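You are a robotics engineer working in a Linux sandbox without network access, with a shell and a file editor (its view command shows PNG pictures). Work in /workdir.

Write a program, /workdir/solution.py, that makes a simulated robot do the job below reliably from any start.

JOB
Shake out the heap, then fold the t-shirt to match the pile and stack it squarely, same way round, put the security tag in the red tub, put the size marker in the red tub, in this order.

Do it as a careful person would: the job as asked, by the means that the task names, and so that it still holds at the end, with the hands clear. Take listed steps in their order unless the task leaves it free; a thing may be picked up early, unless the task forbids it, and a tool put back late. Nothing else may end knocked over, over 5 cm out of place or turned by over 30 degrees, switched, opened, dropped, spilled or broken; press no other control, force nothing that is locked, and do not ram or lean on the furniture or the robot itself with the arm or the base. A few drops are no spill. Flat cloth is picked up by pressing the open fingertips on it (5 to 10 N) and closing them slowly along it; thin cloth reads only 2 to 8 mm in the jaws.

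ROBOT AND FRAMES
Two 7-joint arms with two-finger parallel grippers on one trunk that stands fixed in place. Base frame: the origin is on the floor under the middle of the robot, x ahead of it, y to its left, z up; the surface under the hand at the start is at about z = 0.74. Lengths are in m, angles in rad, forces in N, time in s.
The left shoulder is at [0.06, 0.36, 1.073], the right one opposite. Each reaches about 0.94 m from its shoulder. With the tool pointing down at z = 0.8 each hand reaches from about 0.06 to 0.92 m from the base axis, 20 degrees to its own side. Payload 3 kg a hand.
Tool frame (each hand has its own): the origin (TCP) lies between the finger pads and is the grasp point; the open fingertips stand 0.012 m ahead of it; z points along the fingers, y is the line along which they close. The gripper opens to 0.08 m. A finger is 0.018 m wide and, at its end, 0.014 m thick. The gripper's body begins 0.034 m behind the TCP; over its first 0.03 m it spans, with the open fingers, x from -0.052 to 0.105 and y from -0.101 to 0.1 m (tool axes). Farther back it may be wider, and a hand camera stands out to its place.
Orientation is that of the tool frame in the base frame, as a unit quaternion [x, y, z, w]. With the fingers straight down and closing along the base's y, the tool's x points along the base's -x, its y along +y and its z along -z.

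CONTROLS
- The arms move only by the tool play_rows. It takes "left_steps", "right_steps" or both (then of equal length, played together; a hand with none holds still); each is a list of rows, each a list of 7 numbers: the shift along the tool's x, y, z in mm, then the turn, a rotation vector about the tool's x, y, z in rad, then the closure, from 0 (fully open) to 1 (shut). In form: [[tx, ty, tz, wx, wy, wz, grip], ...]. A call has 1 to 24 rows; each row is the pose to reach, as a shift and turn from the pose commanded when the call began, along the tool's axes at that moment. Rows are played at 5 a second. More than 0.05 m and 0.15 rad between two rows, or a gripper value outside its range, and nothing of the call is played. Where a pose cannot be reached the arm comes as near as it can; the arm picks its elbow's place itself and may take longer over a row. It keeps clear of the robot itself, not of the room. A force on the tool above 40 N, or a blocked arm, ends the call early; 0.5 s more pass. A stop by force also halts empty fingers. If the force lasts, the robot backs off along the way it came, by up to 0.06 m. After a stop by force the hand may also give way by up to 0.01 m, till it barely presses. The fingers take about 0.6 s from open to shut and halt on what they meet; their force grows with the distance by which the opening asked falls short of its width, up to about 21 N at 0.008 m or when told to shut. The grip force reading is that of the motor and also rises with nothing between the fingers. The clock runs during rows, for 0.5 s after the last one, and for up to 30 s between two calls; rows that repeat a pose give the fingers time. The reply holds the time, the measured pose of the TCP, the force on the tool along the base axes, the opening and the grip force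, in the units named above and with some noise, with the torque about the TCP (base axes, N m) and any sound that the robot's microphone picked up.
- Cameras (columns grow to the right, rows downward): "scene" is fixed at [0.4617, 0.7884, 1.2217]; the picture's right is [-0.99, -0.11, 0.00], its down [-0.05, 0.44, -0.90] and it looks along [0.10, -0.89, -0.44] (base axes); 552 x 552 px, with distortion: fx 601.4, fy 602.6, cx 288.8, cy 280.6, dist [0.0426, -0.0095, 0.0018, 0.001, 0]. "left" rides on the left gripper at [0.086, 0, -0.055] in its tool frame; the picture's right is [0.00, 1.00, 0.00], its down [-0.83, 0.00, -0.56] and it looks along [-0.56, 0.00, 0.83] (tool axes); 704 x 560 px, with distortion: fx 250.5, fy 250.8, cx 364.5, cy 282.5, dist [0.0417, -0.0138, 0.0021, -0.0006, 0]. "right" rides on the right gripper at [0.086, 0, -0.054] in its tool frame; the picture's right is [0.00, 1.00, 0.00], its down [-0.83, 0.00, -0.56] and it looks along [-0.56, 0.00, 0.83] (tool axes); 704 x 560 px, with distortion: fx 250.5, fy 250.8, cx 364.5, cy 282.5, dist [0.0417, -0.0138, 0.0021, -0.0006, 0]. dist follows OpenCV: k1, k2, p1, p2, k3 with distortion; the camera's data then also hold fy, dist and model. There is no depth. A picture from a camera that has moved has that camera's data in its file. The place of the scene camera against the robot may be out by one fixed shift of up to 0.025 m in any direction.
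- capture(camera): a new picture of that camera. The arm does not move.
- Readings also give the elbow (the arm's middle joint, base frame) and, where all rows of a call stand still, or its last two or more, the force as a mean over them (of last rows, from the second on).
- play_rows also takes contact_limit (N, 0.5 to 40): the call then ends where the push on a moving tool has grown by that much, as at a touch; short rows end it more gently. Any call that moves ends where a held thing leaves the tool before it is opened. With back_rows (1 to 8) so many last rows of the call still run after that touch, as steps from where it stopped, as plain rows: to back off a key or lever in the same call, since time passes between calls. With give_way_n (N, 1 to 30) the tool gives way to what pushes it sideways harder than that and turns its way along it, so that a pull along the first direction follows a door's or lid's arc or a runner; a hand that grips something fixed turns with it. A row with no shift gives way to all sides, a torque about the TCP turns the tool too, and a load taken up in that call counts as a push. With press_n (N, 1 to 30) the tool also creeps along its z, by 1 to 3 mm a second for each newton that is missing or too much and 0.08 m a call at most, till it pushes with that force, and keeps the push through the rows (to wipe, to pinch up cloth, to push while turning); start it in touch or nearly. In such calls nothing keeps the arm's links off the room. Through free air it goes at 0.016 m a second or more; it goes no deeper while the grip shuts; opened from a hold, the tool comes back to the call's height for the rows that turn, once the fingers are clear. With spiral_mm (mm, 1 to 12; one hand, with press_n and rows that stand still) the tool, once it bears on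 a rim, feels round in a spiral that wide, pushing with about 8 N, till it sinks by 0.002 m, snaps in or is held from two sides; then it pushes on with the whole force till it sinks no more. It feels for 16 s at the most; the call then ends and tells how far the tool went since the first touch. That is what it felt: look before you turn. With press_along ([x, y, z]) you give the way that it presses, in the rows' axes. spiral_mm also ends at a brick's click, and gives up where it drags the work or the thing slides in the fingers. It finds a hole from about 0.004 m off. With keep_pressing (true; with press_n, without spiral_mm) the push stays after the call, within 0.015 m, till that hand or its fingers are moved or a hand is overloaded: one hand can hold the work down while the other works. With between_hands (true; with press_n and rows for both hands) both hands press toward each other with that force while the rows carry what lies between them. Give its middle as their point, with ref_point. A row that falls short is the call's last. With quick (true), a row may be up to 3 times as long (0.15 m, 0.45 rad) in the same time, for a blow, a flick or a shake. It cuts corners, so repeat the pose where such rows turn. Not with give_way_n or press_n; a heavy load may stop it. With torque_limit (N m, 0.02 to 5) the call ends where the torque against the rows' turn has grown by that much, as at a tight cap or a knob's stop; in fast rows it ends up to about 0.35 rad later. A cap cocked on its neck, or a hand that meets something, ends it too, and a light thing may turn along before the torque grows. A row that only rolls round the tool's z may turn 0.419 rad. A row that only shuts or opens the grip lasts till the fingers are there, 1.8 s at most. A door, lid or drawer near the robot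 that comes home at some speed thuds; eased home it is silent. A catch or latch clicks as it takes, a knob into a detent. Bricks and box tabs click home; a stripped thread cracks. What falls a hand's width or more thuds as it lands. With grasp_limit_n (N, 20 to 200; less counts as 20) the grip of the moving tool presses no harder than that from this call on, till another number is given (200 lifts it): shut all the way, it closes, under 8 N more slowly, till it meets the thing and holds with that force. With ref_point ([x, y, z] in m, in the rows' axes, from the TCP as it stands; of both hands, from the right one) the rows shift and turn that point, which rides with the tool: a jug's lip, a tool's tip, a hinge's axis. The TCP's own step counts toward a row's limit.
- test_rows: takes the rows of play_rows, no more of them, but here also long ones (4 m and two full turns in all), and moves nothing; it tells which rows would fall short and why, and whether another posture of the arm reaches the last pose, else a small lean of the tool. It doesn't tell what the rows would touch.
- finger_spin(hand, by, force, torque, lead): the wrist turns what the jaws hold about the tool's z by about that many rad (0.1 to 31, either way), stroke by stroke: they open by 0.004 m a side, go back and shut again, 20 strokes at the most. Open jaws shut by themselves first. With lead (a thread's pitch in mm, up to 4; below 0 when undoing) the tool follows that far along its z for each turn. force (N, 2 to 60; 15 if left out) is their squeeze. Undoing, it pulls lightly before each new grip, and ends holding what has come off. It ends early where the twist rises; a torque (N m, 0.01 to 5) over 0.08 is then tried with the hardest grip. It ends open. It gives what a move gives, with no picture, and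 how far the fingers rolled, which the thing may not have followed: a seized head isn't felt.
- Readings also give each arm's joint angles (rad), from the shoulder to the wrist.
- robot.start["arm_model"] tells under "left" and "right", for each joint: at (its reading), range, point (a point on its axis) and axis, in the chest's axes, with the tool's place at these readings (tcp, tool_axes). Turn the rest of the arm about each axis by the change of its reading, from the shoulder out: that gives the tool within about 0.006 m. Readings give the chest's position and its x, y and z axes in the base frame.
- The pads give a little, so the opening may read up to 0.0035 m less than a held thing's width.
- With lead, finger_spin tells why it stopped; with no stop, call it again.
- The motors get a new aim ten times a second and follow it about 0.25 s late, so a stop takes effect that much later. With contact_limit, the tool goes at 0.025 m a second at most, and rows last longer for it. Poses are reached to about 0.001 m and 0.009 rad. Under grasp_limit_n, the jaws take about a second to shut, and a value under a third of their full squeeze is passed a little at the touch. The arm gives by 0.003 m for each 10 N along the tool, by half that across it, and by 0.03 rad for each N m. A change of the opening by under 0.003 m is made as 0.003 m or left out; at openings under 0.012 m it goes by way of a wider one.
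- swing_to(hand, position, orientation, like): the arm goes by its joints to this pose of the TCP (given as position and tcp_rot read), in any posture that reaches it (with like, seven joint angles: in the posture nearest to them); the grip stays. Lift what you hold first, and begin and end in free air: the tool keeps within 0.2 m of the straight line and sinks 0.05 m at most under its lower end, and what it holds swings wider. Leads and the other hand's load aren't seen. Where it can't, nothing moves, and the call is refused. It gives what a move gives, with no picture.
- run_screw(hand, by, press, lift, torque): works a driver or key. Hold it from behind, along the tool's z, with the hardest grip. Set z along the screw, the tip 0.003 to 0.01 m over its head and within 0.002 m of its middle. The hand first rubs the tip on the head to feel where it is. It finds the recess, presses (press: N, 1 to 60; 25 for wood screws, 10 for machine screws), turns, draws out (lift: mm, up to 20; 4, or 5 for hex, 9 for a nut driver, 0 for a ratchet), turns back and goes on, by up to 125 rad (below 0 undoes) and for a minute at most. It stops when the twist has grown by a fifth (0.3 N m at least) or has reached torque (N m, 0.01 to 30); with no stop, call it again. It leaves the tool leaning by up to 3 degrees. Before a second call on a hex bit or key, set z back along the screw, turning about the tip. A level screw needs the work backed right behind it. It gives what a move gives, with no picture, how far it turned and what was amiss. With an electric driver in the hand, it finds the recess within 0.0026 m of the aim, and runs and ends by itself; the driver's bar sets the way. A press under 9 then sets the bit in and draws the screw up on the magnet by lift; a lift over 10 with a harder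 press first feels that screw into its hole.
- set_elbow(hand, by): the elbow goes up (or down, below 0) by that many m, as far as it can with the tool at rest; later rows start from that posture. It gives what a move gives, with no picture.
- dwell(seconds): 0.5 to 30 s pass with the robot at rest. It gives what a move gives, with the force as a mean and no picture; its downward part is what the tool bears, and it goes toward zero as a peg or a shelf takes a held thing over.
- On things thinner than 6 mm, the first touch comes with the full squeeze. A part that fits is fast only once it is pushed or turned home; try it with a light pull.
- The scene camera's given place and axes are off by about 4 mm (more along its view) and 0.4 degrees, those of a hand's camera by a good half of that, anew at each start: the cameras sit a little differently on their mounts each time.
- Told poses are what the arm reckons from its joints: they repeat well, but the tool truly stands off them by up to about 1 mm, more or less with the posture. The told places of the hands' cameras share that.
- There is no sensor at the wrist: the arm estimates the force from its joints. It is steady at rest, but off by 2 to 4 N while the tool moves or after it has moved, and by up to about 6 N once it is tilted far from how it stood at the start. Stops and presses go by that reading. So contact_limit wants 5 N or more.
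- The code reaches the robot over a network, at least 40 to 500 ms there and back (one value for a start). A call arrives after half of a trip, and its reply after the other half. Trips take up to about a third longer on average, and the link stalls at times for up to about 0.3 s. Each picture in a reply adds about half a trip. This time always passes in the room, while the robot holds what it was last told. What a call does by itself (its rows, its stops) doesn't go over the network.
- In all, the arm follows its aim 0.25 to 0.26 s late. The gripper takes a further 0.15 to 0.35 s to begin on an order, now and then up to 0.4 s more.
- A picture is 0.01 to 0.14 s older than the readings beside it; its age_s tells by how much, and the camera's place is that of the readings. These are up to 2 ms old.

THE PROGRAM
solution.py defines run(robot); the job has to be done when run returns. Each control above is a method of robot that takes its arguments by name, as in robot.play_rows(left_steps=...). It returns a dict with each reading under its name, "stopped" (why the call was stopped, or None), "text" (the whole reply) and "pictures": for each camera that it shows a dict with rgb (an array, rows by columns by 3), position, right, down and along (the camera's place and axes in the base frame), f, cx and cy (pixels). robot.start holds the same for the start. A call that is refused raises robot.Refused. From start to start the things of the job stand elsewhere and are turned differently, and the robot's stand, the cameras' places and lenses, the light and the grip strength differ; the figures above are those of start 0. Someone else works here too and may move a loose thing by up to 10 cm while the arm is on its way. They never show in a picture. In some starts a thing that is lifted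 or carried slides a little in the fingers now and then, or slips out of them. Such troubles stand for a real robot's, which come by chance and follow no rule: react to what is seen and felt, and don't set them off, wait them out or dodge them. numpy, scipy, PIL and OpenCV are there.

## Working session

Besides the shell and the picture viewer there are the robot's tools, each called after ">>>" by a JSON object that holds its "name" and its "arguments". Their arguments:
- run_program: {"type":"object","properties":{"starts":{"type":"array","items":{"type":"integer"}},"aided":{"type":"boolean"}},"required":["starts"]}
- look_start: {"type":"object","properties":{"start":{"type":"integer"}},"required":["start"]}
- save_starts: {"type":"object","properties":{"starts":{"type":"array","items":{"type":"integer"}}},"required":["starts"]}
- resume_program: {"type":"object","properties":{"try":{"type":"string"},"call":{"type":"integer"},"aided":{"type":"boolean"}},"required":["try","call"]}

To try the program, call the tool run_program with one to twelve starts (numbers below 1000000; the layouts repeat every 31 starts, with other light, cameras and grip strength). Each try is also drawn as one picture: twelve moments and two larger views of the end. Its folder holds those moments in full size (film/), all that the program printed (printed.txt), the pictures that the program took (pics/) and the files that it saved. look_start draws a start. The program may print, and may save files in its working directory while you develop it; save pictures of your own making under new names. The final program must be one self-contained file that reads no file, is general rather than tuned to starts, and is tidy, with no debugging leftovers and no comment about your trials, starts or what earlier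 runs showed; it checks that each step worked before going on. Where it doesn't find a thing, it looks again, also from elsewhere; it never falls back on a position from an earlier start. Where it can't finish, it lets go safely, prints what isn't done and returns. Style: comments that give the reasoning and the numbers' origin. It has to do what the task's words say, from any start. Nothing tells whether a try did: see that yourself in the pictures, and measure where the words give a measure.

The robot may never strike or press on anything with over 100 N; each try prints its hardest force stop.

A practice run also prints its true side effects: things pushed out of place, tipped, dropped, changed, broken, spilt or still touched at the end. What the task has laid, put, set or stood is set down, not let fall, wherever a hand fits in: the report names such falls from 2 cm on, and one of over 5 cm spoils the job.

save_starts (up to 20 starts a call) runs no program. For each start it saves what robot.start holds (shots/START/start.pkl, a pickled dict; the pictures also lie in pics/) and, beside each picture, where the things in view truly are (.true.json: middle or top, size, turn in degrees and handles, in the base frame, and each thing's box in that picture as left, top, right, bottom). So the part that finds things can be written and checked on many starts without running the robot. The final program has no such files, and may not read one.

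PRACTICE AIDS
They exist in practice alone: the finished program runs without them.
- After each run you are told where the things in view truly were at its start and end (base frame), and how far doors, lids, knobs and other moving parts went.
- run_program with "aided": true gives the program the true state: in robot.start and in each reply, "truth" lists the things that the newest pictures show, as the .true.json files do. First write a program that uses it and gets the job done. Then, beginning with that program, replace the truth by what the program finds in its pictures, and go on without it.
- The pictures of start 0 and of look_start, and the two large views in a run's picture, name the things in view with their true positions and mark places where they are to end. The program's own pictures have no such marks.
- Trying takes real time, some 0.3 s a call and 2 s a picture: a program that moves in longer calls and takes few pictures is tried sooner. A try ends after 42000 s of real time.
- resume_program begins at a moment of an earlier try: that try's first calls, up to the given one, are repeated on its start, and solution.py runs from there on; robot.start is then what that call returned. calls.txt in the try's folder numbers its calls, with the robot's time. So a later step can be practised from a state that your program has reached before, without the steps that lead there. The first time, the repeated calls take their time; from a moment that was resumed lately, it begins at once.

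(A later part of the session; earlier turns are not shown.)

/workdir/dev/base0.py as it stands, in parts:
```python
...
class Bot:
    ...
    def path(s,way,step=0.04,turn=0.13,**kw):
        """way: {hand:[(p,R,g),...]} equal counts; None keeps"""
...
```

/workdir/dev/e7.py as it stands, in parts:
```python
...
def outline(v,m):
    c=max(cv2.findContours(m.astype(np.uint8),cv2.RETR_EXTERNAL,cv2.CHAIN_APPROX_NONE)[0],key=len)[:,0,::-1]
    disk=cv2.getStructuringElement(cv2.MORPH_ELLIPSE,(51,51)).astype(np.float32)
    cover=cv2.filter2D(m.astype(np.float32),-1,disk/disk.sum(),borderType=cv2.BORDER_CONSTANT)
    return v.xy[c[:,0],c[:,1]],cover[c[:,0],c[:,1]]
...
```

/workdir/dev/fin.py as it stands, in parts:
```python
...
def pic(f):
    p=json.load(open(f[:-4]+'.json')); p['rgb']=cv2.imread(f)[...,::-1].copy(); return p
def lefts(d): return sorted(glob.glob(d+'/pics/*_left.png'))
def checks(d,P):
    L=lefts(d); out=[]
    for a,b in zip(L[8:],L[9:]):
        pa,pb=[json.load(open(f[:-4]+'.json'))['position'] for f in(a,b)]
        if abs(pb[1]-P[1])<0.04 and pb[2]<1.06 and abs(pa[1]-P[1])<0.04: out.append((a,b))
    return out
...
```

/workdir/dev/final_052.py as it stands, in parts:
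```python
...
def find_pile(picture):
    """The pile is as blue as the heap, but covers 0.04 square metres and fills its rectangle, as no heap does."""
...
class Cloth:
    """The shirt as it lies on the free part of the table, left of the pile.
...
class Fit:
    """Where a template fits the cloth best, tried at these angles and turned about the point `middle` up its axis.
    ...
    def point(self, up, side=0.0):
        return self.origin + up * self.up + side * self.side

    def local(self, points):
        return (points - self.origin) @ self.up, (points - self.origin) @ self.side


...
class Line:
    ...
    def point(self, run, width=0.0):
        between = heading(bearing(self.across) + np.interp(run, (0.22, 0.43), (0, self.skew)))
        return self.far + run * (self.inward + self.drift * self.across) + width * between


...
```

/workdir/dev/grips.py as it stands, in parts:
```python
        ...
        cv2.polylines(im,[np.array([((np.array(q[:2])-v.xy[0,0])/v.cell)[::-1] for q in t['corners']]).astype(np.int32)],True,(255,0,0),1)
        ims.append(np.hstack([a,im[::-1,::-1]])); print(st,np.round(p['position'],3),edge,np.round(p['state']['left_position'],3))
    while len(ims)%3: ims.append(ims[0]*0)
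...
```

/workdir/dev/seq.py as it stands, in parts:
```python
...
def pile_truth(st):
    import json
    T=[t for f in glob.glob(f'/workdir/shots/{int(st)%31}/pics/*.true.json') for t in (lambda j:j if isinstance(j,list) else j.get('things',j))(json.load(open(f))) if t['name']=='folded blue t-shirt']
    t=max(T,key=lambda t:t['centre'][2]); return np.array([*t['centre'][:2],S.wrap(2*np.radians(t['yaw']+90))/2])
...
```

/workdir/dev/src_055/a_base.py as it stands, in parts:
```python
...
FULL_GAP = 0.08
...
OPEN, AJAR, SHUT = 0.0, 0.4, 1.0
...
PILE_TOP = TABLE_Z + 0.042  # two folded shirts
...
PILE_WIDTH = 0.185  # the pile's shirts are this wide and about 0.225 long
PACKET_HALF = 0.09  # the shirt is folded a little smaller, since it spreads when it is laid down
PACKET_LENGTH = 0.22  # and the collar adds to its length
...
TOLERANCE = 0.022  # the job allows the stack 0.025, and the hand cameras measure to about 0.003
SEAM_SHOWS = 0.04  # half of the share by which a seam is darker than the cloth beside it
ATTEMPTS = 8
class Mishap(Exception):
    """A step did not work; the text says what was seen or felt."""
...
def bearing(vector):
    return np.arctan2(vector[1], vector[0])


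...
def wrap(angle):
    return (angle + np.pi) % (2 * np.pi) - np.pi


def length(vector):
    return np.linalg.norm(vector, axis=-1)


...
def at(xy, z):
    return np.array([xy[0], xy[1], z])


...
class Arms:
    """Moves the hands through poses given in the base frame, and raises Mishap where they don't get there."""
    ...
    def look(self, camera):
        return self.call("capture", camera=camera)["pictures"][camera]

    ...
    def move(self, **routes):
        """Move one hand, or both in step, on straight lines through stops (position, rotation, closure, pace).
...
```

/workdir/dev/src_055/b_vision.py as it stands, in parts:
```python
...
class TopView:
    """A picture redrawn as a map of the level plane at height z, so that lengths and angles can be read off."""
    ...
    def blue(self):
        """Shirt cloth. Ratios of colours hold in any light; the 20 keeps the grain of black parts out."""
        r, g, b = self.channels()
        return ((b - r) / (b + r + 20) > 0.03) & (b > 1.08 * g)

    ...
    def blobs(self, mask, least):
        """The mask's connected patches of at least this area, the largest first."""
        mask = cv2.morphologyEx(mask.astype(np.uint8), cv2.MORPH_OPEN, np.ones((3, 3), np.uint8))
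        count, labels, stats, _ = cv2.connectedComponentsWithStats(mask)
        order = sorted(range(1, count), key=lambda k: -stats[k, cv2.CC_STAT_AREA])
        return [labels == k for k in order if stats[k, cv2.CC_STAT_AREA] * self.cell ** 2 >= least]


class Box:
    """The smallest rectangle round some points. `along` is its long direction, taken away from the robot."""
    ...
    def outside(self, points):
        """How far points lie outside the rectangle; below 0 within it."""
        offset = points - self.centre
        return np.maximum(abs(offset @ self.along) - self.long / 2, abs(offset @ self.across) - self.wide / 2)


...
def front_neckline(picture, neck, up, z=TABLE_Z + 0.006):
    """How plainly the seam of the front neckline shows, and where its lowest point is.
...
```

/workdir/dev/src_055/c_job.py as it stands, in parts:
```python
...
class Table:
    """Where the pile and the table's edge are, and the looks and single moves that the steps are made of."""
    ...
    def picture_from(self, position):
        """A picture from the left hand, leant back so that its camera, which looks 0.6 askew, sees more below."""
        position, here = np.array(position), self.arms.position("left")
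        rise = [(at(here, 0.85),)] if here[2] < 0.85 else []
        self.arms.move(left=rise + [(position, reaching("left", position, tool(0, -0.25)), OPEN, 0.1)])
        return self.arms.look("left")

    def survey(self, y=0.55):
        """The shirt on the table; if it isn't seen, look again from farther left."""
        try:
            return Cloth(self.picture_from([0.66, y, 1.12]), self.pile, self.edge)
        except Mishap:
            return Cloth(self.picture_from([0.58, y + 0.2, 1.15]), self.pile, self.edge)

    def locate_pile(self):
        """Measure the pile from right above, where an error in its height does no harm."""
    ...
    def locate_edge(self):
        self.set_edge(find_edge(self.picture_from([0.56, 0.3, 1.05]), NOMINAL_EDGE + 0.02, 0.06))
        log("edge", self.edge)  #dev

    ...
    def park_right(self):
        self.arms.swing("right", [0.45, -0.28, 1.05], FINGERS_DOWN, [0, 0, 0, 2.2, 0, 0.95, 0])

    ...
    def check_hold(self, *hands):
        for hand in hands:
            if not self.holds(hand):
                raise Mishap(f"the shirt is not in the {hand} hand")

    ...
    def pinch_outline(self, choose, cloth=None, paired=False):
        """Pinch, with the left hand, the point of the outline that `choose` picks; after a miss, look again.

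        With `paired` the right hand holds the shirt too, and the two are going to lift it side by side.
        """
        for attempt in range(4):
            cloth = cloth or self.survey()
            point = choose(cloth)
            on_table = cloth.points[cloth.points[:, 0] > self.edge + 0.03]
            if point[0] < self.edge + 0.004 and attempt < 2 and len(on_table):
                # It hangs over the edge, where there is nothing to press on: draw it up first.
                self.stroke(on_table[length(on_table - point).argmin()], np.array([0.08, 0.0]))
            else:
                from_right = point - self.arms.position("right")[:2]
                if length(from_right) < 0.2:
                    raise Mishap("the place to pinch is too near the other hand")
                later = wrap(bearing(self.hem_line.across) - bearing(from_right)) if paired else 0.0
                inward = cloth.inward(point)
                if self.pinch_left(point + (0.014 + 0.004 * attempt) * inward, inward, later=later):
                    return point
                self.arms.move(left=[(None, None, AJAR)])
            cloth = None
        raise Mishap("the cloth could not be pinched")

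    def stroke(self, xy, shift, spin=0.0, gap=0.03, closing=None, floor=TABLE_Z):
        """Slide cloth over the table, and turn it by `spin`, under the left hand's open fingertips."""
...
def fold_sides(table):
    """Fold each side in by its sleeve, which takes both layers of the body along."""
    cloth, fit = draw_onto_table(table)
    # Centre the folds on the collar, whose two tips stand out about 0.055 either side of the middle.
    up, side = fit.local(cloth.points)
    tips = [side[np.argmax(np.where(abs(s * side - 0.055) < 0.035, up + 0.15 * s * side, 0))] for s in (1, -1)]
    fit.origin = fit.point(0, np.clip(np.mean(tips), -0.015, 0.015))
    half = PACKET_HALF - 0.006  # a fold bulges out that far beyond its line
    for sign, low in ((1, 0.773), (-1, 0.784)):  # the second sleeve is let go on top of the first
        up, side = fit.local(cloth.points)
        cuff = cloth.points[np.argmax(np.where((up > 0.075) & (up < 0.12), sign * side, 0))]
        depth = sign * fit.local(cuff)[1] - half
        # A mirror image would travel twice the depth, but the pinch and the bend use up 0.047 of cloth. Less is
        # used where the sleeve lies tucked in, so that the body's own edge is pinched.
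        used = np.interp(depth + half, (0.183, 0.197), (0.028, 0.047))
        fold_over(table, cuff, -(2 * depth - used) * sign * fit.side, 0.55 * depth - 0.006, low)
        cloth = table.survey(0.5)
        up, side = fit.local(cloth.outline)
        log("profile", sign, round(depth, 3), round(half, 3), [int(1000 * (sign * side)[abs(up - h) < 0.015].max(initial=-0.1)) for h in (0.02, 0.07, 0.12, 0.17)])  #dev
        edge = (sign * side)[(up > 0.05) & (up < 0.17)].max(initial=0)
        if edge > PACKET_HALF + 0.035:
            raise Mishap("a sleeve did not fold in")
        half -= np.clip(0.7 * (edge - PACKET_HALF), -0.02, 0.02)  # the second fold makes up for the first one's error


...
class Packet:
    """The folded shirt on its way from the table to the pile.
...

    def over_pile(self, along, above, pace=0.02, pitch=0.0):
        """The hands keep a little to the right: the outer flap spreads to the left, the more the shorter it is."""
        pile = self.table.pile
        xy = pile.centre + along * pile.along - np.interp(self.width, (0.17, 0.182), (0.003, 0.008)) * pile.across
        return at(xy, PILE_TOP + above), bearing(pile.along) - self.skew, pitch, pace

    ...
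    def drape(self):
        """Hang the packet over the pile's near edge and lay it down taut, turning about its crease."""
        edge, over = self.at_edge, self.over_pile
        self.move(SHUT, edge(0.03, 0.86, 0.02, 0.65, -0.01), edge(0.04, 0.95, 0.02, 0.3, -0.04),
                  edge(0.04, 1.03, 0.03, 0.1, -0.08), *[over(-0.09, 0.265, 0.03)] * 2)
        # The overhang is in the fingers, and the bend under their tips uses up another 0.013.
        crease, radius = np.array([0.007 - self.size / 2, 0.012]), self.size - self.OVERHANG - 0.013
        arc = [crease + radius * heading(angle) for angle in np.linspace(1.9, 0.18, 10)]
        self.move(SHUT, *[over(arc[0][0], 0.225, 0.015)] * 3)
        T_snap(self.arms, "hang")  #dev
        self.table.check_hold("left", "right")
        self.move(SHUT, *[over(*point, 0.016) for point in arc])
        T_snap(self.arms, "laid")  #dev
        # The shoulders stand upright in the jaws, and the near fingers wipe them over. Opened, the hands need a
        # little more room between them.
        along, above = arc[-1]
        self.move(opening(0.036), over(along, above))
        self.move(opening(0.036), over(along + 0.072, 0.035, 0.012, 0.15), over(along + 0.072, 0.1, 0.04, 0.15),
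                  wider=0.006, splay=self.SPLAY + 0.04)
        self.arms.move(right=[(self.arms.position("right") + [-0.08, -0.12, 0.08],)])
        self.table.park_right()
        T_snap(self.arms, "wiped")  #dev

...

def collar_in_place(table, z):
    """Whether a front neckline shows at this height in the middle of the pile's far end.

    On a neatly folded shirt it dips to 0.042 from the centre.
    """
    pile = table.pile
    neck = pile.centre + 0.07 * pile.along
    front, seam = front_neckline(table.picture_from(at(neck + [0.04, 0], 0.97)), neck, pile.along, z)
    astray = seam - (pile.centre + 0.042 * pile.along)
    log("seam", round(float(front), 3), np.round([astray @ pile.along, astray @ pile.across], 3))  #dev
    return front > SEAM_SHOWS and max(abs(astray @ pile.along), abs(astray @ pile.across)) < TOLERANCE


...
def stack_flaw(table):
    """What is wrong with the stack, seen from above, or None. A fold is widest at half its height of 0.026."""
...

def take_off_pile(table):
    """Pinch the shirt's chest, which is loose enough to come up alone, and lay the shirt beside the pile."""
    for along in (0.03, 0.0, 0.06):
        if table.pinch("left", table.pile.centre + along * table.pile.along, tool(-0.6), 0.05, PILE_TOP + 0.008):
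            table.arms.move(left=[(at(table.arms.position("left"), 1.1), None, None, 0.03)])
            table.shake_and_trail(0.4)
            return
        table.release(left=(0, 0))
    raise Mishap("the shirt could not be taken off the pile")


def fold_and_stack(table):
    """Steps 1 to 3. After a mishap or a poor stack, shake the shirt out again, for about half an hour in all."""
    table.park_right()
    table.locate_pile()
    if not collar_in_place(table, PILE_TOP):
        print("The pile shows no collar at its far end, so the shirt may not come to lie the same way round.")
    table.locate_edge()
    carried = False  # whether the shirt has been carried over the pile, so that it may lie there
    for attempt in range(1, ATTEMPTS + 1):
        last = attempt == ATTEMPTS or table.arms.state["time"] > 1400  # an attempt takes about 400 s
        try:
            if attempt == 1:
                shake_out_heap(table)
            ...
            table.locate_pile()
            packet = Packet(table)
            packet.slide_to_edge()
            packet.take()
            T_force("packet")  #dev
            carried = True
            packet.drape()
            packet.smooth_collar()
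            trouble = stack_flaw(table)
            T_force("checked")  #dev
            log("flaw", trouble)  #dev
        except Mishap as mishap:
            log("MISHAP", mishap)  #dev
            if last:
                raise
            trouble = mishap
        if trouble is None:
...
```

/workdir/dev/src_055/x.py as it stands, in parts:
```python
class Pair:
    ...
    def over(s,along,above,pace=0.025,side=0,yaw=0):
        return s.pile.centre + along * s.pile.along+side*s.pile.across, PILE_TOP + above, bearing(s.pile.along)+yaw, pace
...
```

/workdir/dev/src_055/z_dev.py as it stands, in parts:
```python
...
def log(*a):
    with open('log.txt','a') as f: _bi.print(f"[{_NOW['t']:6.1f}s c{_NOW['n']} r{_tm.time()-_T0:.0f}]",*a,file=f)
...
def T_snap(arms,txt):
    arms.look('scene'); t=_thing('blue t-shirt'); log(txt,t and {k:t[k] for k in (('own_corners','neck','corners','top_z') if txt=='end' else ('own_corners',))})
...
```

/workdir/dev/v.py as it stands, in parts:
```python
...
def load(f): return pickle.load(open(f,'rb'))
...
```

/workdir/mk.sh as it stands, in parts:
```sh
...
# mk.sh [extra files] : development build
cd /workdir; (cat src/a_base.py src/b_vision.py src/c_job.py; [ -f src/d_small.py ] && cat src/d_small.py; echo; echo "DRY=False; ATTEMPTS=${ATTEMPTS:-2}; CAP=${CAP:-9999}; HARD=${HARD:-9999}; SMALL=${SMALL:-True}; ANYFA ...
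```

View /workdir/dev/o.png

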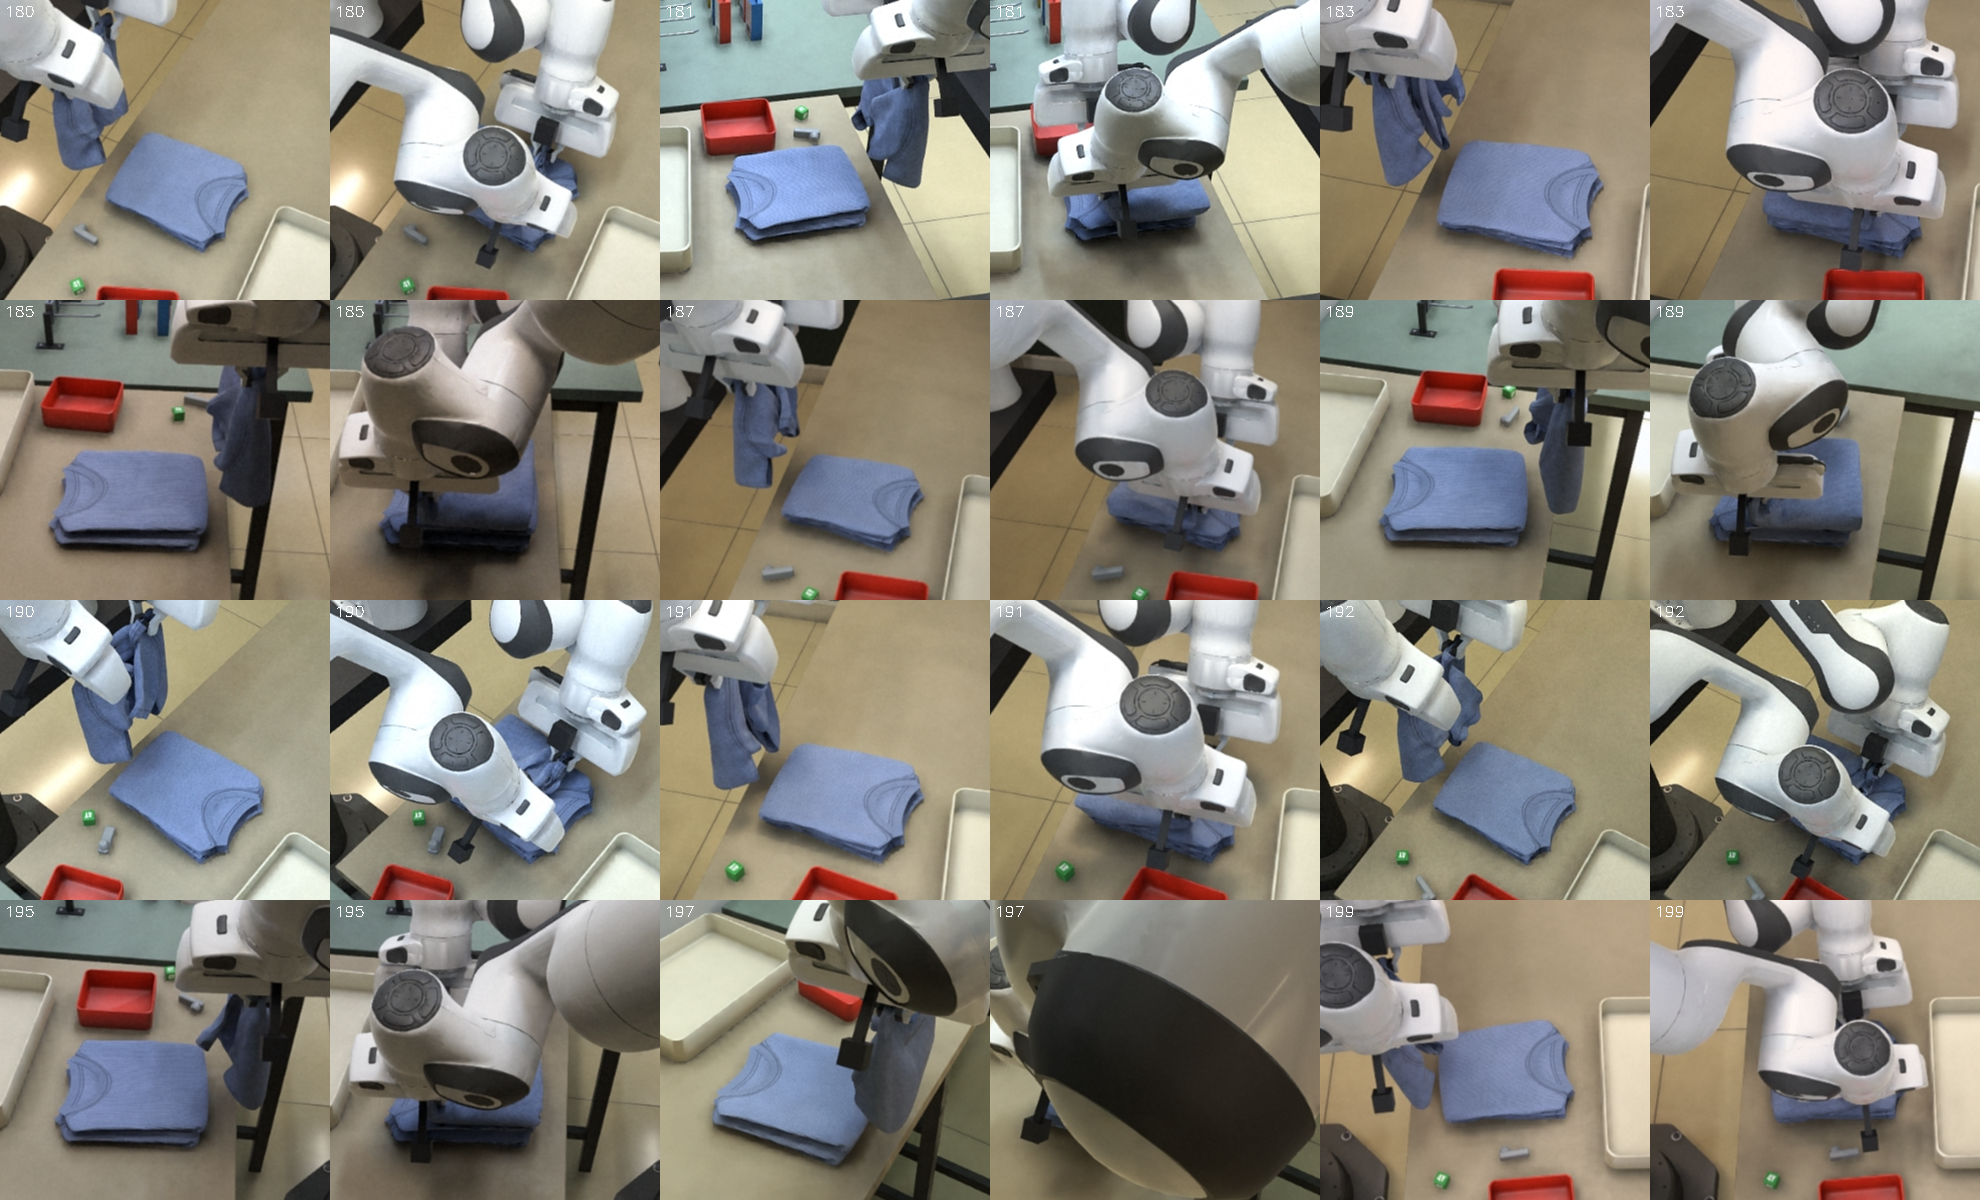

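```bash
cd /workdir/dev && sed -i "s/,np.round(p\['state'\]\['left_position'\],3))/)/" grips.py && python3 grips.py 048
```

```text
180 [0.418 0.623 0.811] 0.42
181 [0.418 0.618 0.81 ] 0.42
183 [0.42  0.623 0.811] 0.422
185 [0.42  0.615 0.811] 0.422
187 [0.421 0.621 0.811] 0.423
189 [0.417 0.614 0.811] 0.419
190 [0.423 0.617 0.811] 0.425
191 [0.418 0.622 0.811] 0.42
192 [0.421 0.619 0.811] 0.423
195 [0.42  0.619 0.812] 0.421
197 [0.42  0.619 0.811] 0.422
199 [0.418 0.619 0.812] 0.419
```

View /workdir/dev/o.png

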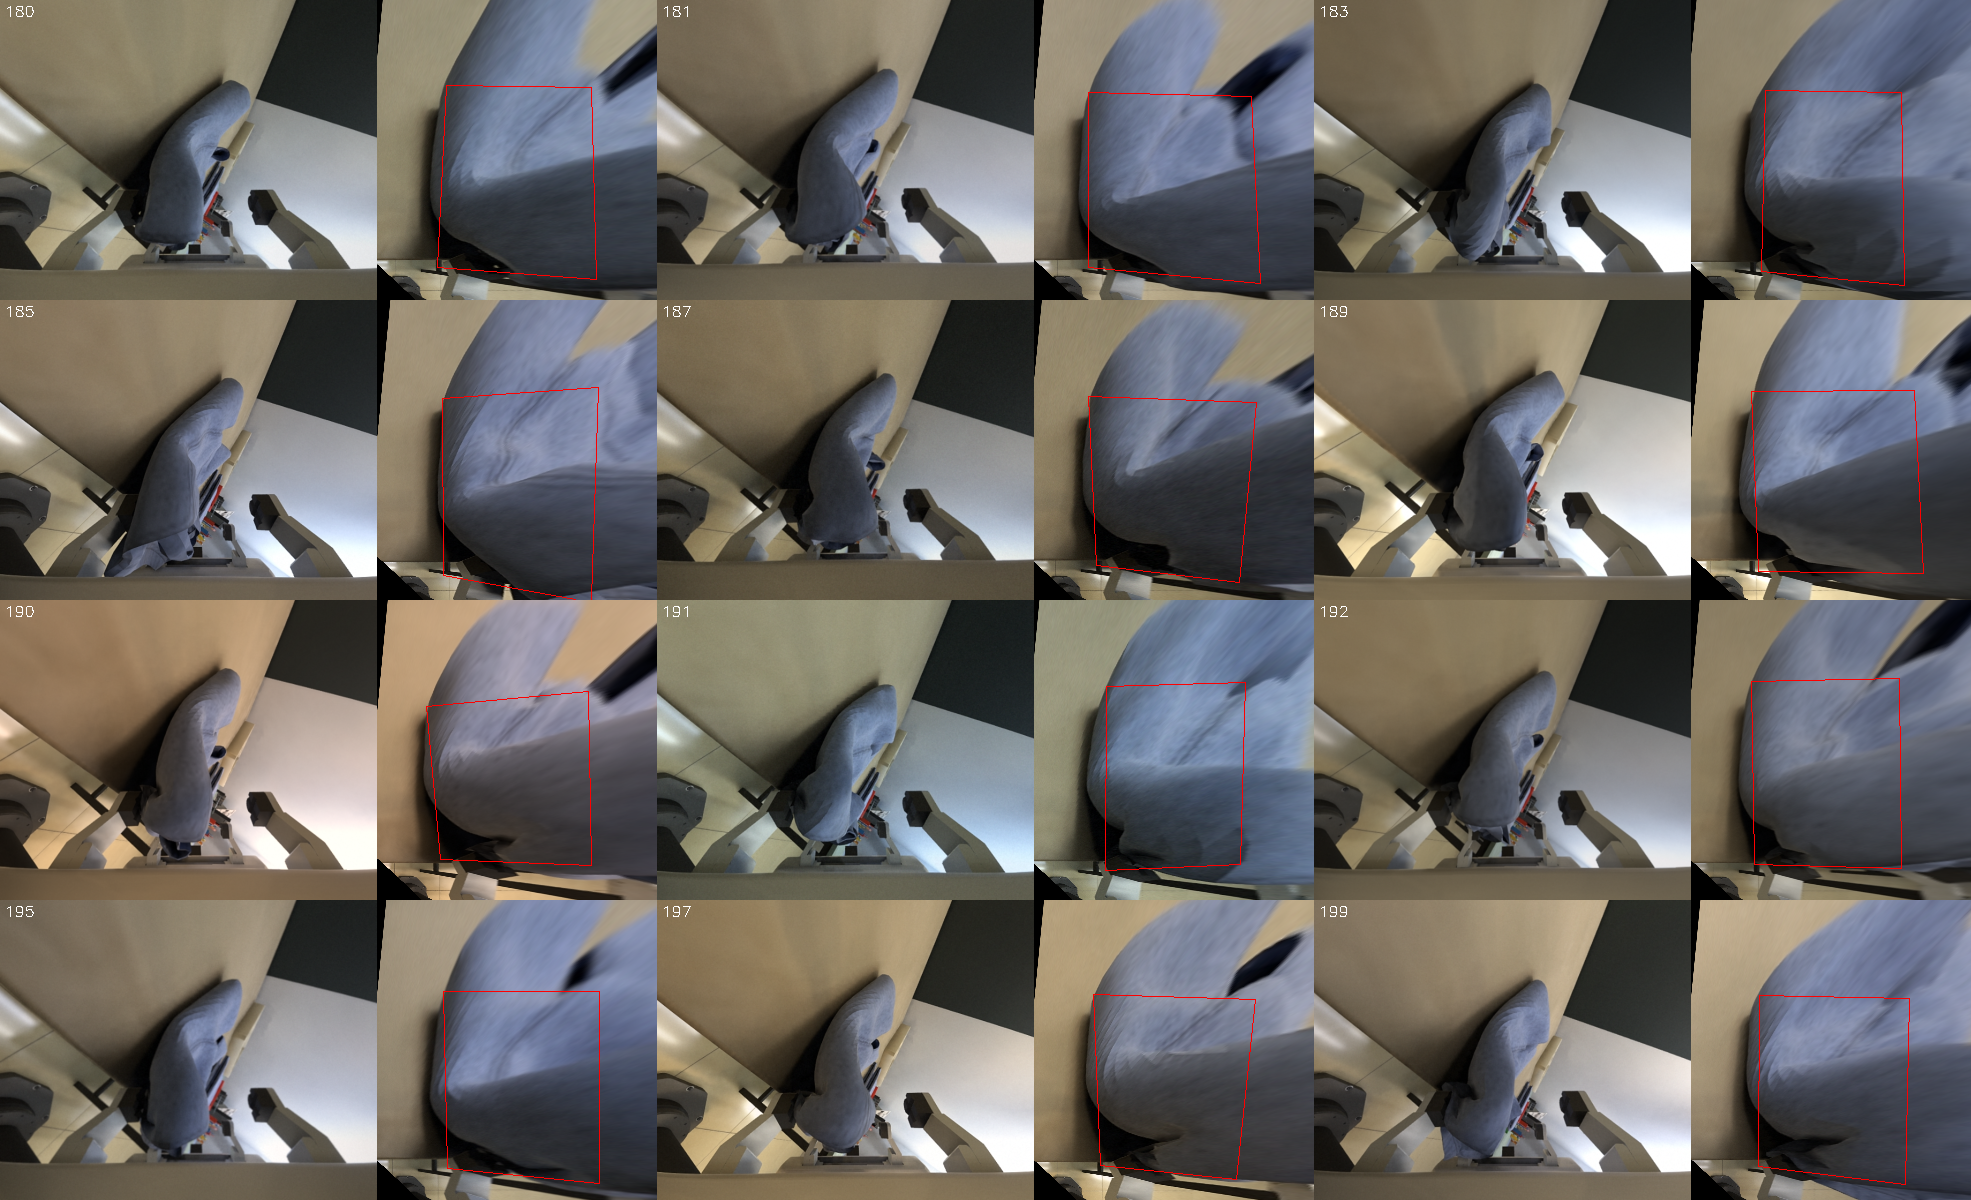

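```bash
cd /workdir/dev && cat > cal.py <<'P'
import sys,glob,re; sys.path.insert(0,'/workdir/dev'); sys.path.insert(0,'/workdir')
from seq import *
first=True
for run in ('046','048'):
  for d in sorted(glob.glob(f'/workdir/runs/{run}_start*')):
    st=d.split('start')[1]; P=pile_truth(st)
    for f in sorted(glob.glob(d+'/p*_left.pkl')):
        p=load(f); t=[t for t in p['truth'] if t['name']=='blue t-shirt']
        if not t or abs(p['position'][1]-P[1])>0.04 or p['position'][2]<1.1 or abs(t[0]['centre'][1]-P[1])>0.04: continue
        t=t[0]
        if first: print(t); first=False; print([x for x in load(d+'/p01_left.pkl')['truth'] if x['name'].startswith('folded')])
        v=S.TopView(p,P[:2],(0.2,0.2),0.795,0.002,P[2]); pts=v.xy[v.blobs(v.blue(),0.02)[0]]; q=(pts-P[:2])@v.axes.T*1000; box=S.Box(pts)
        C=(np.array(t['corners'])[:,:2]-P[:2])@v.axes.T*1000
        print(run,st,f"seen x{q[:,0].min():.0f}..{q[:,0].max():.0f} y{q[:,1].min():.0f}..{q[:,1].max():.0f} box {box.long*1e3:.0f}x{box.wide*1e3:.0f} | true x{C[:,0].min():.0f}..{C[:,0].max():.0f} y{C[:,1].min():.0f}..{C[:,1].max():.0f}",t.get('size'),t.get('yaw'))
P
python3 cal.py
```

```text
{'name': 'blue t-shirt', 'centre': [0.598, 0.013, 0.796], 'corners': [[0.495, -0.066, 0.801], [0.707, -0.086, 0.786], [0.701, 0.092, 0.795], [0.5, 0.098, 0.786]], 'top_z': 0.825, 'own_corners': [[0.663, 0.049, 0.787], [0.668, -0.039, 0.791], [0.659, -0.013, 0.788], [0.636, 0.03, 0.782]], 'lies_open': 0.26, 'neck': [0.693, 0.014, 0.797]}
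[{'name': 'folded blue t-shirt', 'centre': [0.617, 0.004, 0.771], 'size': [0.189, 0.229, 0.021], 'yaw': -94.0, 'tilt': 0, 'foot_top_z': [0.761, 0.782]}, {'name': 'folded blue t-shirt', 'centre': [0.627, 0.003, 0.75], 'size': [0.189, 0.229, 0.021], 'yaw': -97.0, 'tilt': 0, 'foot_top_z': [0.738, 0.762]}]
046 147 seen x-128..106 y-84..102 box 234x186 | true x-123..96 y-84..94 None None
046 147 seen x-112..116 y-98..92 box 226x189 | true x-112..105 y-96..94 None None
046 149 seen x-110..130 y-90..124 box 235x206 | true x-107..121 y-90..125 None None
046 150 seen x-134..106 y-98..86 box 236x175 | true x-123..100 y-98..90 None None
046 150 seen x-116..116 y-100..130 box 232x230 | true x-104..99 y-98..149 None None
046 151 seen x-118..120 y-100..124 box 234x223 | true x-109..107 y-106..134 None None
046 152 seen x-116..114 y-108..92 box 232x198 | true x-115..101 y-105..88 None None
046 154 seen x-102..130 y-88..86 box 232x174 | true x-100..122 y-79..80 None None
046 156 seen x-124..108 y-112..114 box 233x223 | true x-120..88 y-106..103 None None
046 156 seen x-108..124 y-106..116 box 231x220 | true x-102..109 y-104..100 None None
046 157 seen x-122..108 y-86..102 box 230x186 | true x-118..94 y-85..100 None None
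046 158 seen x-120..118 y-94..90 box 238x184 | true x-113..102 y-87..84 None None
046 159 seen x-124..106 y-102..88 box 228x190 | true x-117..97 y-98..88 None None
046 168 seen x-114..116 y-88..122 box 217x213 | true x-109..114 y-81..116 None None
046 174 seen x-118..108 y-102..94 box 226x196 | true x-113..97 y-98..90 None None
048 180 seen x-122..114 y-96..84 box 236x180 | true x-115..96 y-90..81 None None
048 181 seen x-110..114 y-96..106 box 224x202 | true x-105..100 y-95..107 None None
048 183 seen x-116..118 y-90..92 box 234x182 | true x-110..103 y-78..73 None None
048 185 seen x-104..128 y-90..100 box 230x191 | true x-99..110 y-89..97 None None
048 187 seen x-100..126 y-102..110 box 226x212 | true x-96..118 y-98..111 None None
048 189 seen x-122..112 y-92..100 box 231x193 | true x-113..95 y-89..99 None None
048 190 seen x-108..122 y-82..106 box 221x191 | true x-104..113 y-76..109 None None
048 191 seen x-130..100 y-102..84 box 230x182 | true x-126..89 y-93..74 None None
048 192 seen x-126..104 y-98..88 box 226x179 | true x-122..95 y-86..93 None None
048 195 seen x-118..112 y-86..90 box 231x174 | true x-112..101 y-84..90 None None
048 197 seen x-102..122 y-98..96 box 224x191 | true x-99..114 y-92..91 None None
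048 199 seen x-112..112 y-92..84 box 225x175 | true x-106..98 y-82..83 None None
```

```bash
cd /workdir/dev && cat > fin7.py <<'P'
from fin import *
R=[]
for run in sys.argv[1].split(','):
  for d in sorted(glob.glob(f'/workdir/runs/{run}_start*')):
    st=d.split('start')[1]; P=pile_truth(st); L=lefts(d); pos=lambda f:json.load(open(f[:-4]+'.json'))['position']
    for k,(a,b) in enumerate(checks(d,P)):
        i=L.index(a); j=i-1
        while abs(pos(L[j])[1]-P[1])>0.04: j-=1
        pile=S.find_pile(pic(L[j])); e=0.47 if int(st)%31==23 else 0.42
        cl=[S.Cloth(pic(L[j-m]),pile,e) for m in(3,2,1)]
        fit=S.Fit(cl[0],S.half_template,np.pi+np.arange(-0.7,0.4,0.02),0.08); up,side=fit.local(cl[0].points); size=up.max()
        tips=[side[np.argmax(np.where(abs(s*side-0.055)<0.035,up+0.15*s*side,0))] for s in(1,-1)]; fit.origin=fit.point(0,np.clip(np.mean(tips),-.015,.015))
        half=0.084 if run!='052' else 0.087; out=f'{run}:{st}:{k} size {size*1e3:.0f} tip {np.mean(tips)*1e3:3.0f}'
        for m,sign in enumerate((1,-1)):
            up,side=fit.local(cl[m].points); cuff=cl[m].points[np.argmax(np.where((up>.075)&(up<.12),sign*side,0))]; cu,cs=fit.local(cuff); body=(sign*side)[up<0.02].max()
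            up,side=fit.local(cl[m+1].outline); edge=(sign*side)[(up>.05)&(up<.17)].max()
            prof=[int(1000*(sign*side)[abs(up-h)<0.015].max(initial=-0.1)) for h in(0.02,0.07,0.12,0.17)]
            out+=f' | body {body*1e3:.0f} cuff {cu*1e3:3.0f},{sign*cs*1e3:3.0f} half {half*1e3:.0f} edge {edge*1e3:3.0f} err {1e3*(edge-half):3.0f} {prof}'
            half-=np.clip(0.7*(edge-0.09),-.02,.02)
        print(out)
P
grep -n "half = \|crease, radius" final_052.py; python3 fin7.py 052,055
```

```text
1076:    half = PACKET_HALF - 0.004  # a fold bulges out that far beyond its line
1205:        crease, radius = np.array([0.004 - self.size / 2, 0.012]), self.size - self.OVERHANG - 0.013
052:310:0 size 230 tip  -4 | body 164 cuff 120,207 half 87 edge  92 err   5 [90, 91, 91, 91] | body 159 cuff 111,242 half 86 edge  96 err  10 [92, 95, 95, 93]
052:312:0 size 235 tip   5 | body 160 cuff 119,222 half 87 edge  89 err   2 [87, 88, 89, 87] | body 167 cuff 119,194 half 88 edge 100 err  13 [98, 100, 98, 95]
052:318:0 size 225 tip  -4 | body 165 cuff 117,239 half 87 edge  94 err   7 [88, 92, 93, 90] | body 151 cuff 118,187 half 85 edge  94 err  10 [91, 94, 93, 92]
052:318:1 size 232 tip  -4 | body 168 cuff 120,235 half 87 edge  99 err  12 [96, 97, 99, 96] | body 160 cuff 115,187 half 81 edge  85 err   5 [84, 84, 84, 84]
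052:322:0 size 230 tip  -4 | body 171 cuff 120,241 half 87 edge  98 err  11 [95, 97, 97, 95] | body 152 cuff 108,202 half 82 edge 105 err  23 [96, 102, 104, 113]
052:322:1 size 223 tip  -5 | body 174 cuff 116,200 half 87 edge  99 err  12 [97, 98, 98, 95] | body 150 cuff 120,206 half 81 edge  77 err  -4 [80, 77, 74, 69]
052:324:0 size 229 tip   6 | body 158 cuff 119,236 half 87 edge  96 err   9 [94, 95, 95, 92] | body 171 cuff 119,186 half 83 edge  80 err  -2 [74, 79, 80, 79]
052:327:0 size 230 tip   3 | body 163 cuff 118,245 half 87 edge  83 err  -4 [83, 83, 83, 81] | body 163 cuff 120,189 half 92 edge  97 err   5 [96, 96, 96, 99]
052:328:0 size 214 tip   6 | body 150 cuff 118,228 half 87 edge  96 err   9 [94, 94, 92, 88] | body 158 cuff 120,180 half 83 edge  86 err   3 [83, 84, 86, 80]
052:328:1 size 230 tip  -3 | body 159 cuff 118,241 half 87 edge  99 err  12 [95, 99, 99, 95] | body 153 cuff 120,179 half 81 edge  89 err   8 [86, 86, 88, 87]
052:329:0 size 218 tip -22 | body 174 cuff 120,226 half 87 edge  87 err   0 [86, 85, 85, 80] | body 200 cuff  75,247 half 89 edge  94 err   5 [93, 93, 90, 89]
052:332:0 size 234 tip   4 | body 164 cuff 118,240 half 87 edge  90 err   3 [90, 90, 90, 88] | body 162 cuff 120,180 half 87 edge 100 err  13 [99, 99, 99, 98]
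052:333:0 size 230 tip  -7 | body 172 cuff 118,236 half 87 edge  97 err  10 [95, 97, 96, 95] | body 155 cuff 117,184 half 82 edge  88 err   6 [85, 87, 87, 83]
052:337:0 size 232 tip   3 | body 163 cuff 118,241 half 87 edge  93 err   6 [91, 93, 93, 89] | body 163 cuff 120,175 half 85 edge  87 err   2 [84, 86, 86, 87]
052:339:0 size 234 tip  -7 | body 167 cuff 118,233 half 87 edge  95 err   8 [95, 95, 95, 95] | body 157 cuff 116,239 half 83 edge  87 err   4 [80, 86, 86, 84]
055:373:0 size 233 tip  -0 | body 168 cuff 119,236 half 84 edge 102 err  18 [98, 100, 101, 98] | body 161 cuff 118,186 half 76 edge  72 err  -4 [66, 71, 72, 68]
055:375:0 size 223 tip  -4 | body 165 cuff 117,247 half 84 edge  88 err   4 [84, 87, 87, 84] | body 153 cuff 107,233 half 86 edge  99 err  13 [95, 98, 98, 97]
055:375:1 size 226 tip  -4 | body 164 cuff 118,212 half 84 edge  80 err  -4 [80, 80, 78, 78] | body 158 cuff 120,186 half 91 edge 108 err  17 [109, 107, 105, 106]
055:375:2 size 232 tip -10 | body 174 cuff 118,240 half 84 edge  98 err  14 [90, 94, 98, 94] | body 150 cuff 120,180 half 78 edge  76 err  -2 [77, 75, 71, 67]
055:375:3 size 210 tip -11 | body 177 cuff 118,229 half 84 edge  79 err  -5 [73, 79, 79, 77] | body 149 cuff 120,201 half 92 edge 111 err  19 [107, 109, 111, 109]
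055:379:0 size 239 tip  -3 | body 162 cuff 118,230 half 84 edge  95 err  11 [90, 92, 94, 95] | body 154 cuff 118,183 half 80 edge  89 err   9 [88, 89, 87, 86]
055:381:0 size 228 tip  -2 | body 164 cuff 118,244 half 84 edge  92 err   8 [86, 92, 92, 90] | body 158 cuff 120,186 half 83 edge  92 err   9 [89, 91, 89, 90]
055:381:1 size 226 tip   1 | body 165 cuff 118,239 half 84 edge  93 err   9 [91, 93, 91, 87] | body 159 cuff 120,201 half 82 edge 113 err  31 [110, 110, 112, 111]
055:381:2 size 222 tip   1 | body 165 cuff 118,243 half 84 edge  81 err  -3 [77, 79, 81, 81] | body 159 cuff 120,181 half 90 edge 101 err  11 [101, 101, 97, 97]
055:382:0 size 230 tip  -0 | body 165 cuff 120,239 half 84 edge 103 err  19 [101, 102, 102, 99] | body 163 cuff 114,201 half 75 edge  94 err  19 [90, 94, 94, 93]
055:382:1 size 234 tip  -3 | body 171 cuff 119,233 half 84 edge  95 err  11 [91, 93, 94, 94] | body 157 cuff 115,186 half 81 edge  83 err   3 [75, 81, 83, 85]
055:385:0 size 233 tip  -2 | body 166 cuff 119,237 half 84 edge  98 err  14 [95, 96, 98, 94] | body 158 cuff 118,180 half 78 edge  97 err  19 [91, 94, 96, 98]
055:385:1 size 230 tip  -8 | body 173 cuff 118,231 half 84 edge  98 err  14 [97, 97, 97, 96] | body 148 cuff 116,196 half 79 edge  92 err  13 [85, 88, 91, 91]
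055:385:2 size 227 tip  -5 | body 169 cuff 120,190 half 84 edge  79 err  -5 [79, 78, 78, 77] | body 157 cuff 117,209 half 92 edge  97 err   5 [96, 96, 95, 96]
055:387:0 size 228 tip   1 | body 167 cuff 119,229 half 84 edge  97 err  13 [93, 96, 96, 92] | body 162 cuff 116,182 half 79 edge  84 err   5 [81, 83, 83, 82]
055:388:0 size 228 tip  -5 | body 165 cuff 118,207 half 84 edge  87 err   3 [85, 87, 87, 85] | body 149 cuff 120,175 half 86 edge  89 err   3 [88, 88, 86, 87]
055:388:1 size 220 tip  -7 | body 167 cuff 118,241 half 84 edge  91 err   7 [91, 89, 89, 85] | body 149 cuff 120,179 half 83 edge  91 err   8 [88, 90, 90, 89]
055:388:2 size 230 tip  -2 | body 166 cuff 118,240 half 84 edge  96 err  12 [94, 94, 96, 94] | body 152 cuff 120,176 half 80 edge  94 err  14 [93, 91, 93, 90]
055:392:0 size 233 tip  -3 | body 166 cuff 118,201 half 84 edge  91 err   7 [89, 90, 90, 87] | body 153 cuff 119,184 half 84 edge  93 err  10 [90, 91, 93, 91]
055:392:1 size 234 tip  -1 | body 166 cuff 119,197 half 84 edge  90 err   6 [92, 90, 90, 90] | body 158 cuff 114,182 half 84 edge  91 err   7 [85, 88, 89, 90]
055:392:2 size 232 tip   1 | body 164 cuff 120,233 half 84 edge  95 err  11 [95, 94, 94, 92] | body 164 cuff 116,186 half 81 edge  84 err   3 [81, 83, 83, 81]
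055:393:0 size 228 tip   3 | body 161 cuff 118,241 half 84 edge  95 err  11 [91, 93, 95, 93] | body 163 cuff 120,195 half 80 edge  91 err  11 [88, 90, 88, 89]
055:396:0 size 233 tip  -1 | body 167 cuff 119,246 half 84 edge 100 err  16 [98, 100, 99, 99] | body 161 cuff 116,174 half 77 edge  88 err  11 [75, 86, 87, 86]
055:398:0 size 224 tip   1 | body 167 cuff 119,244 half 84 edge  91 err   7 [90, 91, 90, 89] | body 160 cuff 114,198 half 83 edge 111 err  28 [107, 110, 110, 111]
055:398:1 size 232 tip  -8 | body 174 cuff 119,243 half 84 edge  96 err  12 [93, 95, 95, 94] | body 154 cuff 111,234 half 80 edge  95 err  15 [90, 94, 95, 93]
```

```bash
cd /workdir
python3 - <<'P'
p='src/c_job.py'; s=open(p).read()
s=s.replace("""                if length(from_right) < 0.2:
                    raise Mishap("the place to pinch is too near the other hand")
""","""                if length(from_right) < 0.2 or from_right[1] < 0.12:
                    raise Mishap("the place to pinch is not clear to the left of the other hand")
""")
s=s.replace("""    half = PACKET_HALF - 0.006  # a fold""","""    half = PACKET_HALF - 0.008  # a fold""")
s=s.replace("(0.183, 0.197), (0.028, 0.047)","(0.185, 0.215), (0.028, 0.047)")
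s=s.replace("""    def over_pile(self, along, above, pace=0.02, pitch=0.0):
        \"\"\"The hands keep a little to the right: the outer flap spreads to the left, the more the shorter it is.\"\"\"
        pile = self.table.pile
        xy = pile.centre + along * pile.along - np.interp(self.width, (0.17, 0.182), (0.003, 0.008)) * pile.across
""","""    def over_pile(self, along, above, pace=0.02, pitch=0.0, aside=0.0):
        \"\"\"The hands keep a little to the right: the outer flap spreads to the left, the more the shorter it is.\"\"\"
        pile = self.table.pile
        aside -= np.interp(self.width, (0.17, 0.182), (0.002, 0.005))
        xy = pile.centre + along * pile.along + aside * pile.across
""")
s=s.replace("""        self.move(SHUT, edge(0.03, 0.86, 0.02, 0.65, -0.01), edge(0.04, 0.95, 0.02, 0.3, -0.04),
""","""        self.move(SHUT, edge(0.03, 0.86, 0.02, 0.65, -0.01)); self.arms.look("left"); self.arms.look("right"); log("lifted", self.y, self.skew, self.size, self.width)  #dev
        self.move(SHUT, edge(0.03, 0.86, 0.02, 0.65, -0.01), edge(0.04, 0.95, 0.02, 0.3, -0.04),
""")
s=s.replace("""        self.move(SHUT, *[over(arc[0][0], 0.225, 0.015)] * 3)
        T_snap(self.arms, "hang")  #dev
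        self.table.check_hold("left", "right")
        self.move(SHUT, *[over(*point, 0.016) for point in arc])
""","""        # Coming in from the right, the outer flap, which hangs ajar, is brushed shut by the pile's edge.
        asides = np.interp(range(len(arc)), (0, 2.5), (-0.04, 0))
        self.move(SHUT, *[over(arc[0][0], 0.225, 0.015, aside=asides[0])] * 3)
        self.arms.look("left")  #dev
        T_snap(self.arms, "hang")  #dev
        self.table.check_hold("left", "right")
        self.move(SHUT, *[over(*point, 0.016, aside=aside) for point, aside in zip(arc[:4], asides)]); self.arms.look("left")  #dev
        self.move(SHUT, *[over(*point, 0.016) for point in arc[4:7]]); self.arms.look("left"); arc = arc[7:]; asides *= 0  #dev
        self.move(SHUT, *[over(*point, 0.016, aside=aside) for point, aside in zip(arc, asides)])
        self.arms.look("left")  #dev
""")
a=s.index("def collar_in_place"); b=s.index("def take_off_pile")
s=s[:a]+'''def collar_offset(table, z):
    """How far, along and across the pile, a front neckline at this height is out of place; None if none shows.

    On a neatly folded shirt it dips to 0.042 from the centre.
    """
    pile = table.pile
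    neck = pile.centre + 0.07 * pile.along
    front, seam = front_neckline(table.picture_from(at(neck + [0.04, 0], 0.97)), neck, pile.along, z)
    astray = seam - (pile.centre + 0.042 * pile.along)
    log("seam", round(float(front), 3), np.round([astray @ pile.along, astray @ pile.across], 3))  #dev
    return np.array([astray @ pile.along, astray @ pile.across]) if front > SEAM_SHOWS else None


def lies_beside_pile(table):
    try:
        return table.survey(0.45).area > 0.02  # even a tight heap covers that much
    except Mishap:
        return False


class Stack:
    """The pile with the shirt on it, as it is seen now from above. A fold is widest at half its height of 0.026."""

    def __init__(self, table):
        self.pile = pile = table.pile
        picture = table.picture_from(at(pile.centre + [0.07, 0], 1.07))
        view = TopView(picture, pile.centre, (0.2, 0.2), PILE_TOP + 0.013)
        blobs = view.blobs(view.blue(), 0.02)
        if not blobs:
            raise Mishap("the pile is not where it was")
        self.points = view.xy[blobs[0]]
        self.box = Box(self.points)
        self.fill = len(self.points) * view.cell ** 2 / (self.box.long * self.box.wide)
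        self.collar = collar_offset(table, PILE_TOP + 0.026)

    def correction(self):
        """The shift and the turn that would square the shirt.

        Where the shirt falls short, the pile makes the outline. So that shows only part of a turn, and the collar
        tells better how far along the shirt lies.
        """
        pile = self.pile
        across = (self.box.centre - pile.centre) @ pile.across
        askew = wrap(4 * (bearing(self.box.along) - bearing(pile.along))) / 4
        return -self.collar[0] * pile.along - across * pile.across, -1.3 * askew

    def flaw(self):
        """What is wrong with the stack, or None. A neat shirt fills 0.9 of its rectangle, as the shoulders slope."""
        if self.collar is None or abs(self.collar).max() > TOLERANCE:
            return "the collar does not show in the middle on top"
        if max(self.pile.outside(self.points).max(), self.box.wide - PILE_WIDTH) > TOLERANCE or self.fill < 0.85:
            return "the shirt does not lie squarely on the pile"
        return None


def square_up(table):
    """Slide the shirt into place on the pile. Returns what is then still wrong with the stack, or None."""
    if lies_beside_pile(table):  # from above, the bare pile would pass for a good stack
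        raise Mishap("the shirt is not on the pile")
    stack = Stack(table)
    for k in range(2):
        log("stack", stack.flaw(), round(stack.box.long, 3), round(stack.box.wide, 3), round(stack.fill, 2))  #dev
        if stack.collar is None:
            break
        shift, spin = stack.correction()
        if k == 0 and length(shift) < 0.012: shift, spin = 0.018 * table.pile.along * np.random.choice([-1, 1]) + 0.008 * table.pile.across, np.random.choice([-0.1, 0.1])  #dev
        if length(shift) < 0.006 and abs(spin) < 0.04:
            break
        table.stroke(stack.box.centre - 0.01 * table.pile.along, shift, spin, FULL_GAP, table.pile.across, PILE_TOP + 0.008)
        log("squared", shift.round(3), round(spin, 3))  #dev
        stack = Stack(table)
    log("stack", stack.flaw(), round(stack.box.long, 3), round(stack.box.wide, 3), round(stack.fill, 2))  #dev
    T_snap(table.arms, "end")  #dev
    return stack.flaw()


'''+s[b:]
s=s.replace("trouble = stack_flaw(table)","trouble = square_up(table)")
s=s.replace("if not collar_in_place(table, PILE_TOP):","if collar_offset(table, PILE_TOP) is None:")
open(p,'w').write(s)
p='src/a_base.py'; s=open(p).read()
s=s.replace("PACKET_HALF = 0.09 ","PACKET_HALF = 0.089 ")
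open(p,'w').write(s)
P
cat > src/dry3.py <<'E'
DRY=True; ATTEMPTS=8
def run(robot):
    t=Table(Arms(robot)); a=t.arms
    def step(name,f,*x):
        try: r=f(*x); log('ok',name,r); return True
        except Mishap as m: log('FAIL',name,m)
    t.park_right(); t.locate_pile(); t.locate_edge()
    p=Packet(t); p.y=0.46; p.skew=np.random.choice([-0.07,0.07]); p.size=0.228; p.width=0.17; log('y',round(p.y,3),p.skew,p.width)
    globals()['lies_beside_pile']=lambda t:False
    step('take',p.take) and step('drape',p.drape) and step('collar',p.smooth_collar) and step('flaw',square_up,t)
E
./mk.sh src/dry3.py; grep -n "from_right" src/c_job.py; grep -h "pinch l" runs/048*/log.txt | wc -l
```

```text
155:                from_right = point - self.arms.position("right")[:2]
156:                if length(from_right) < 0.2 or from_right[1] < 0.12:
158:                later = wrap(bearing(self.hem_line.across) - bearing(from_right)) if paired else 0.0
69
```

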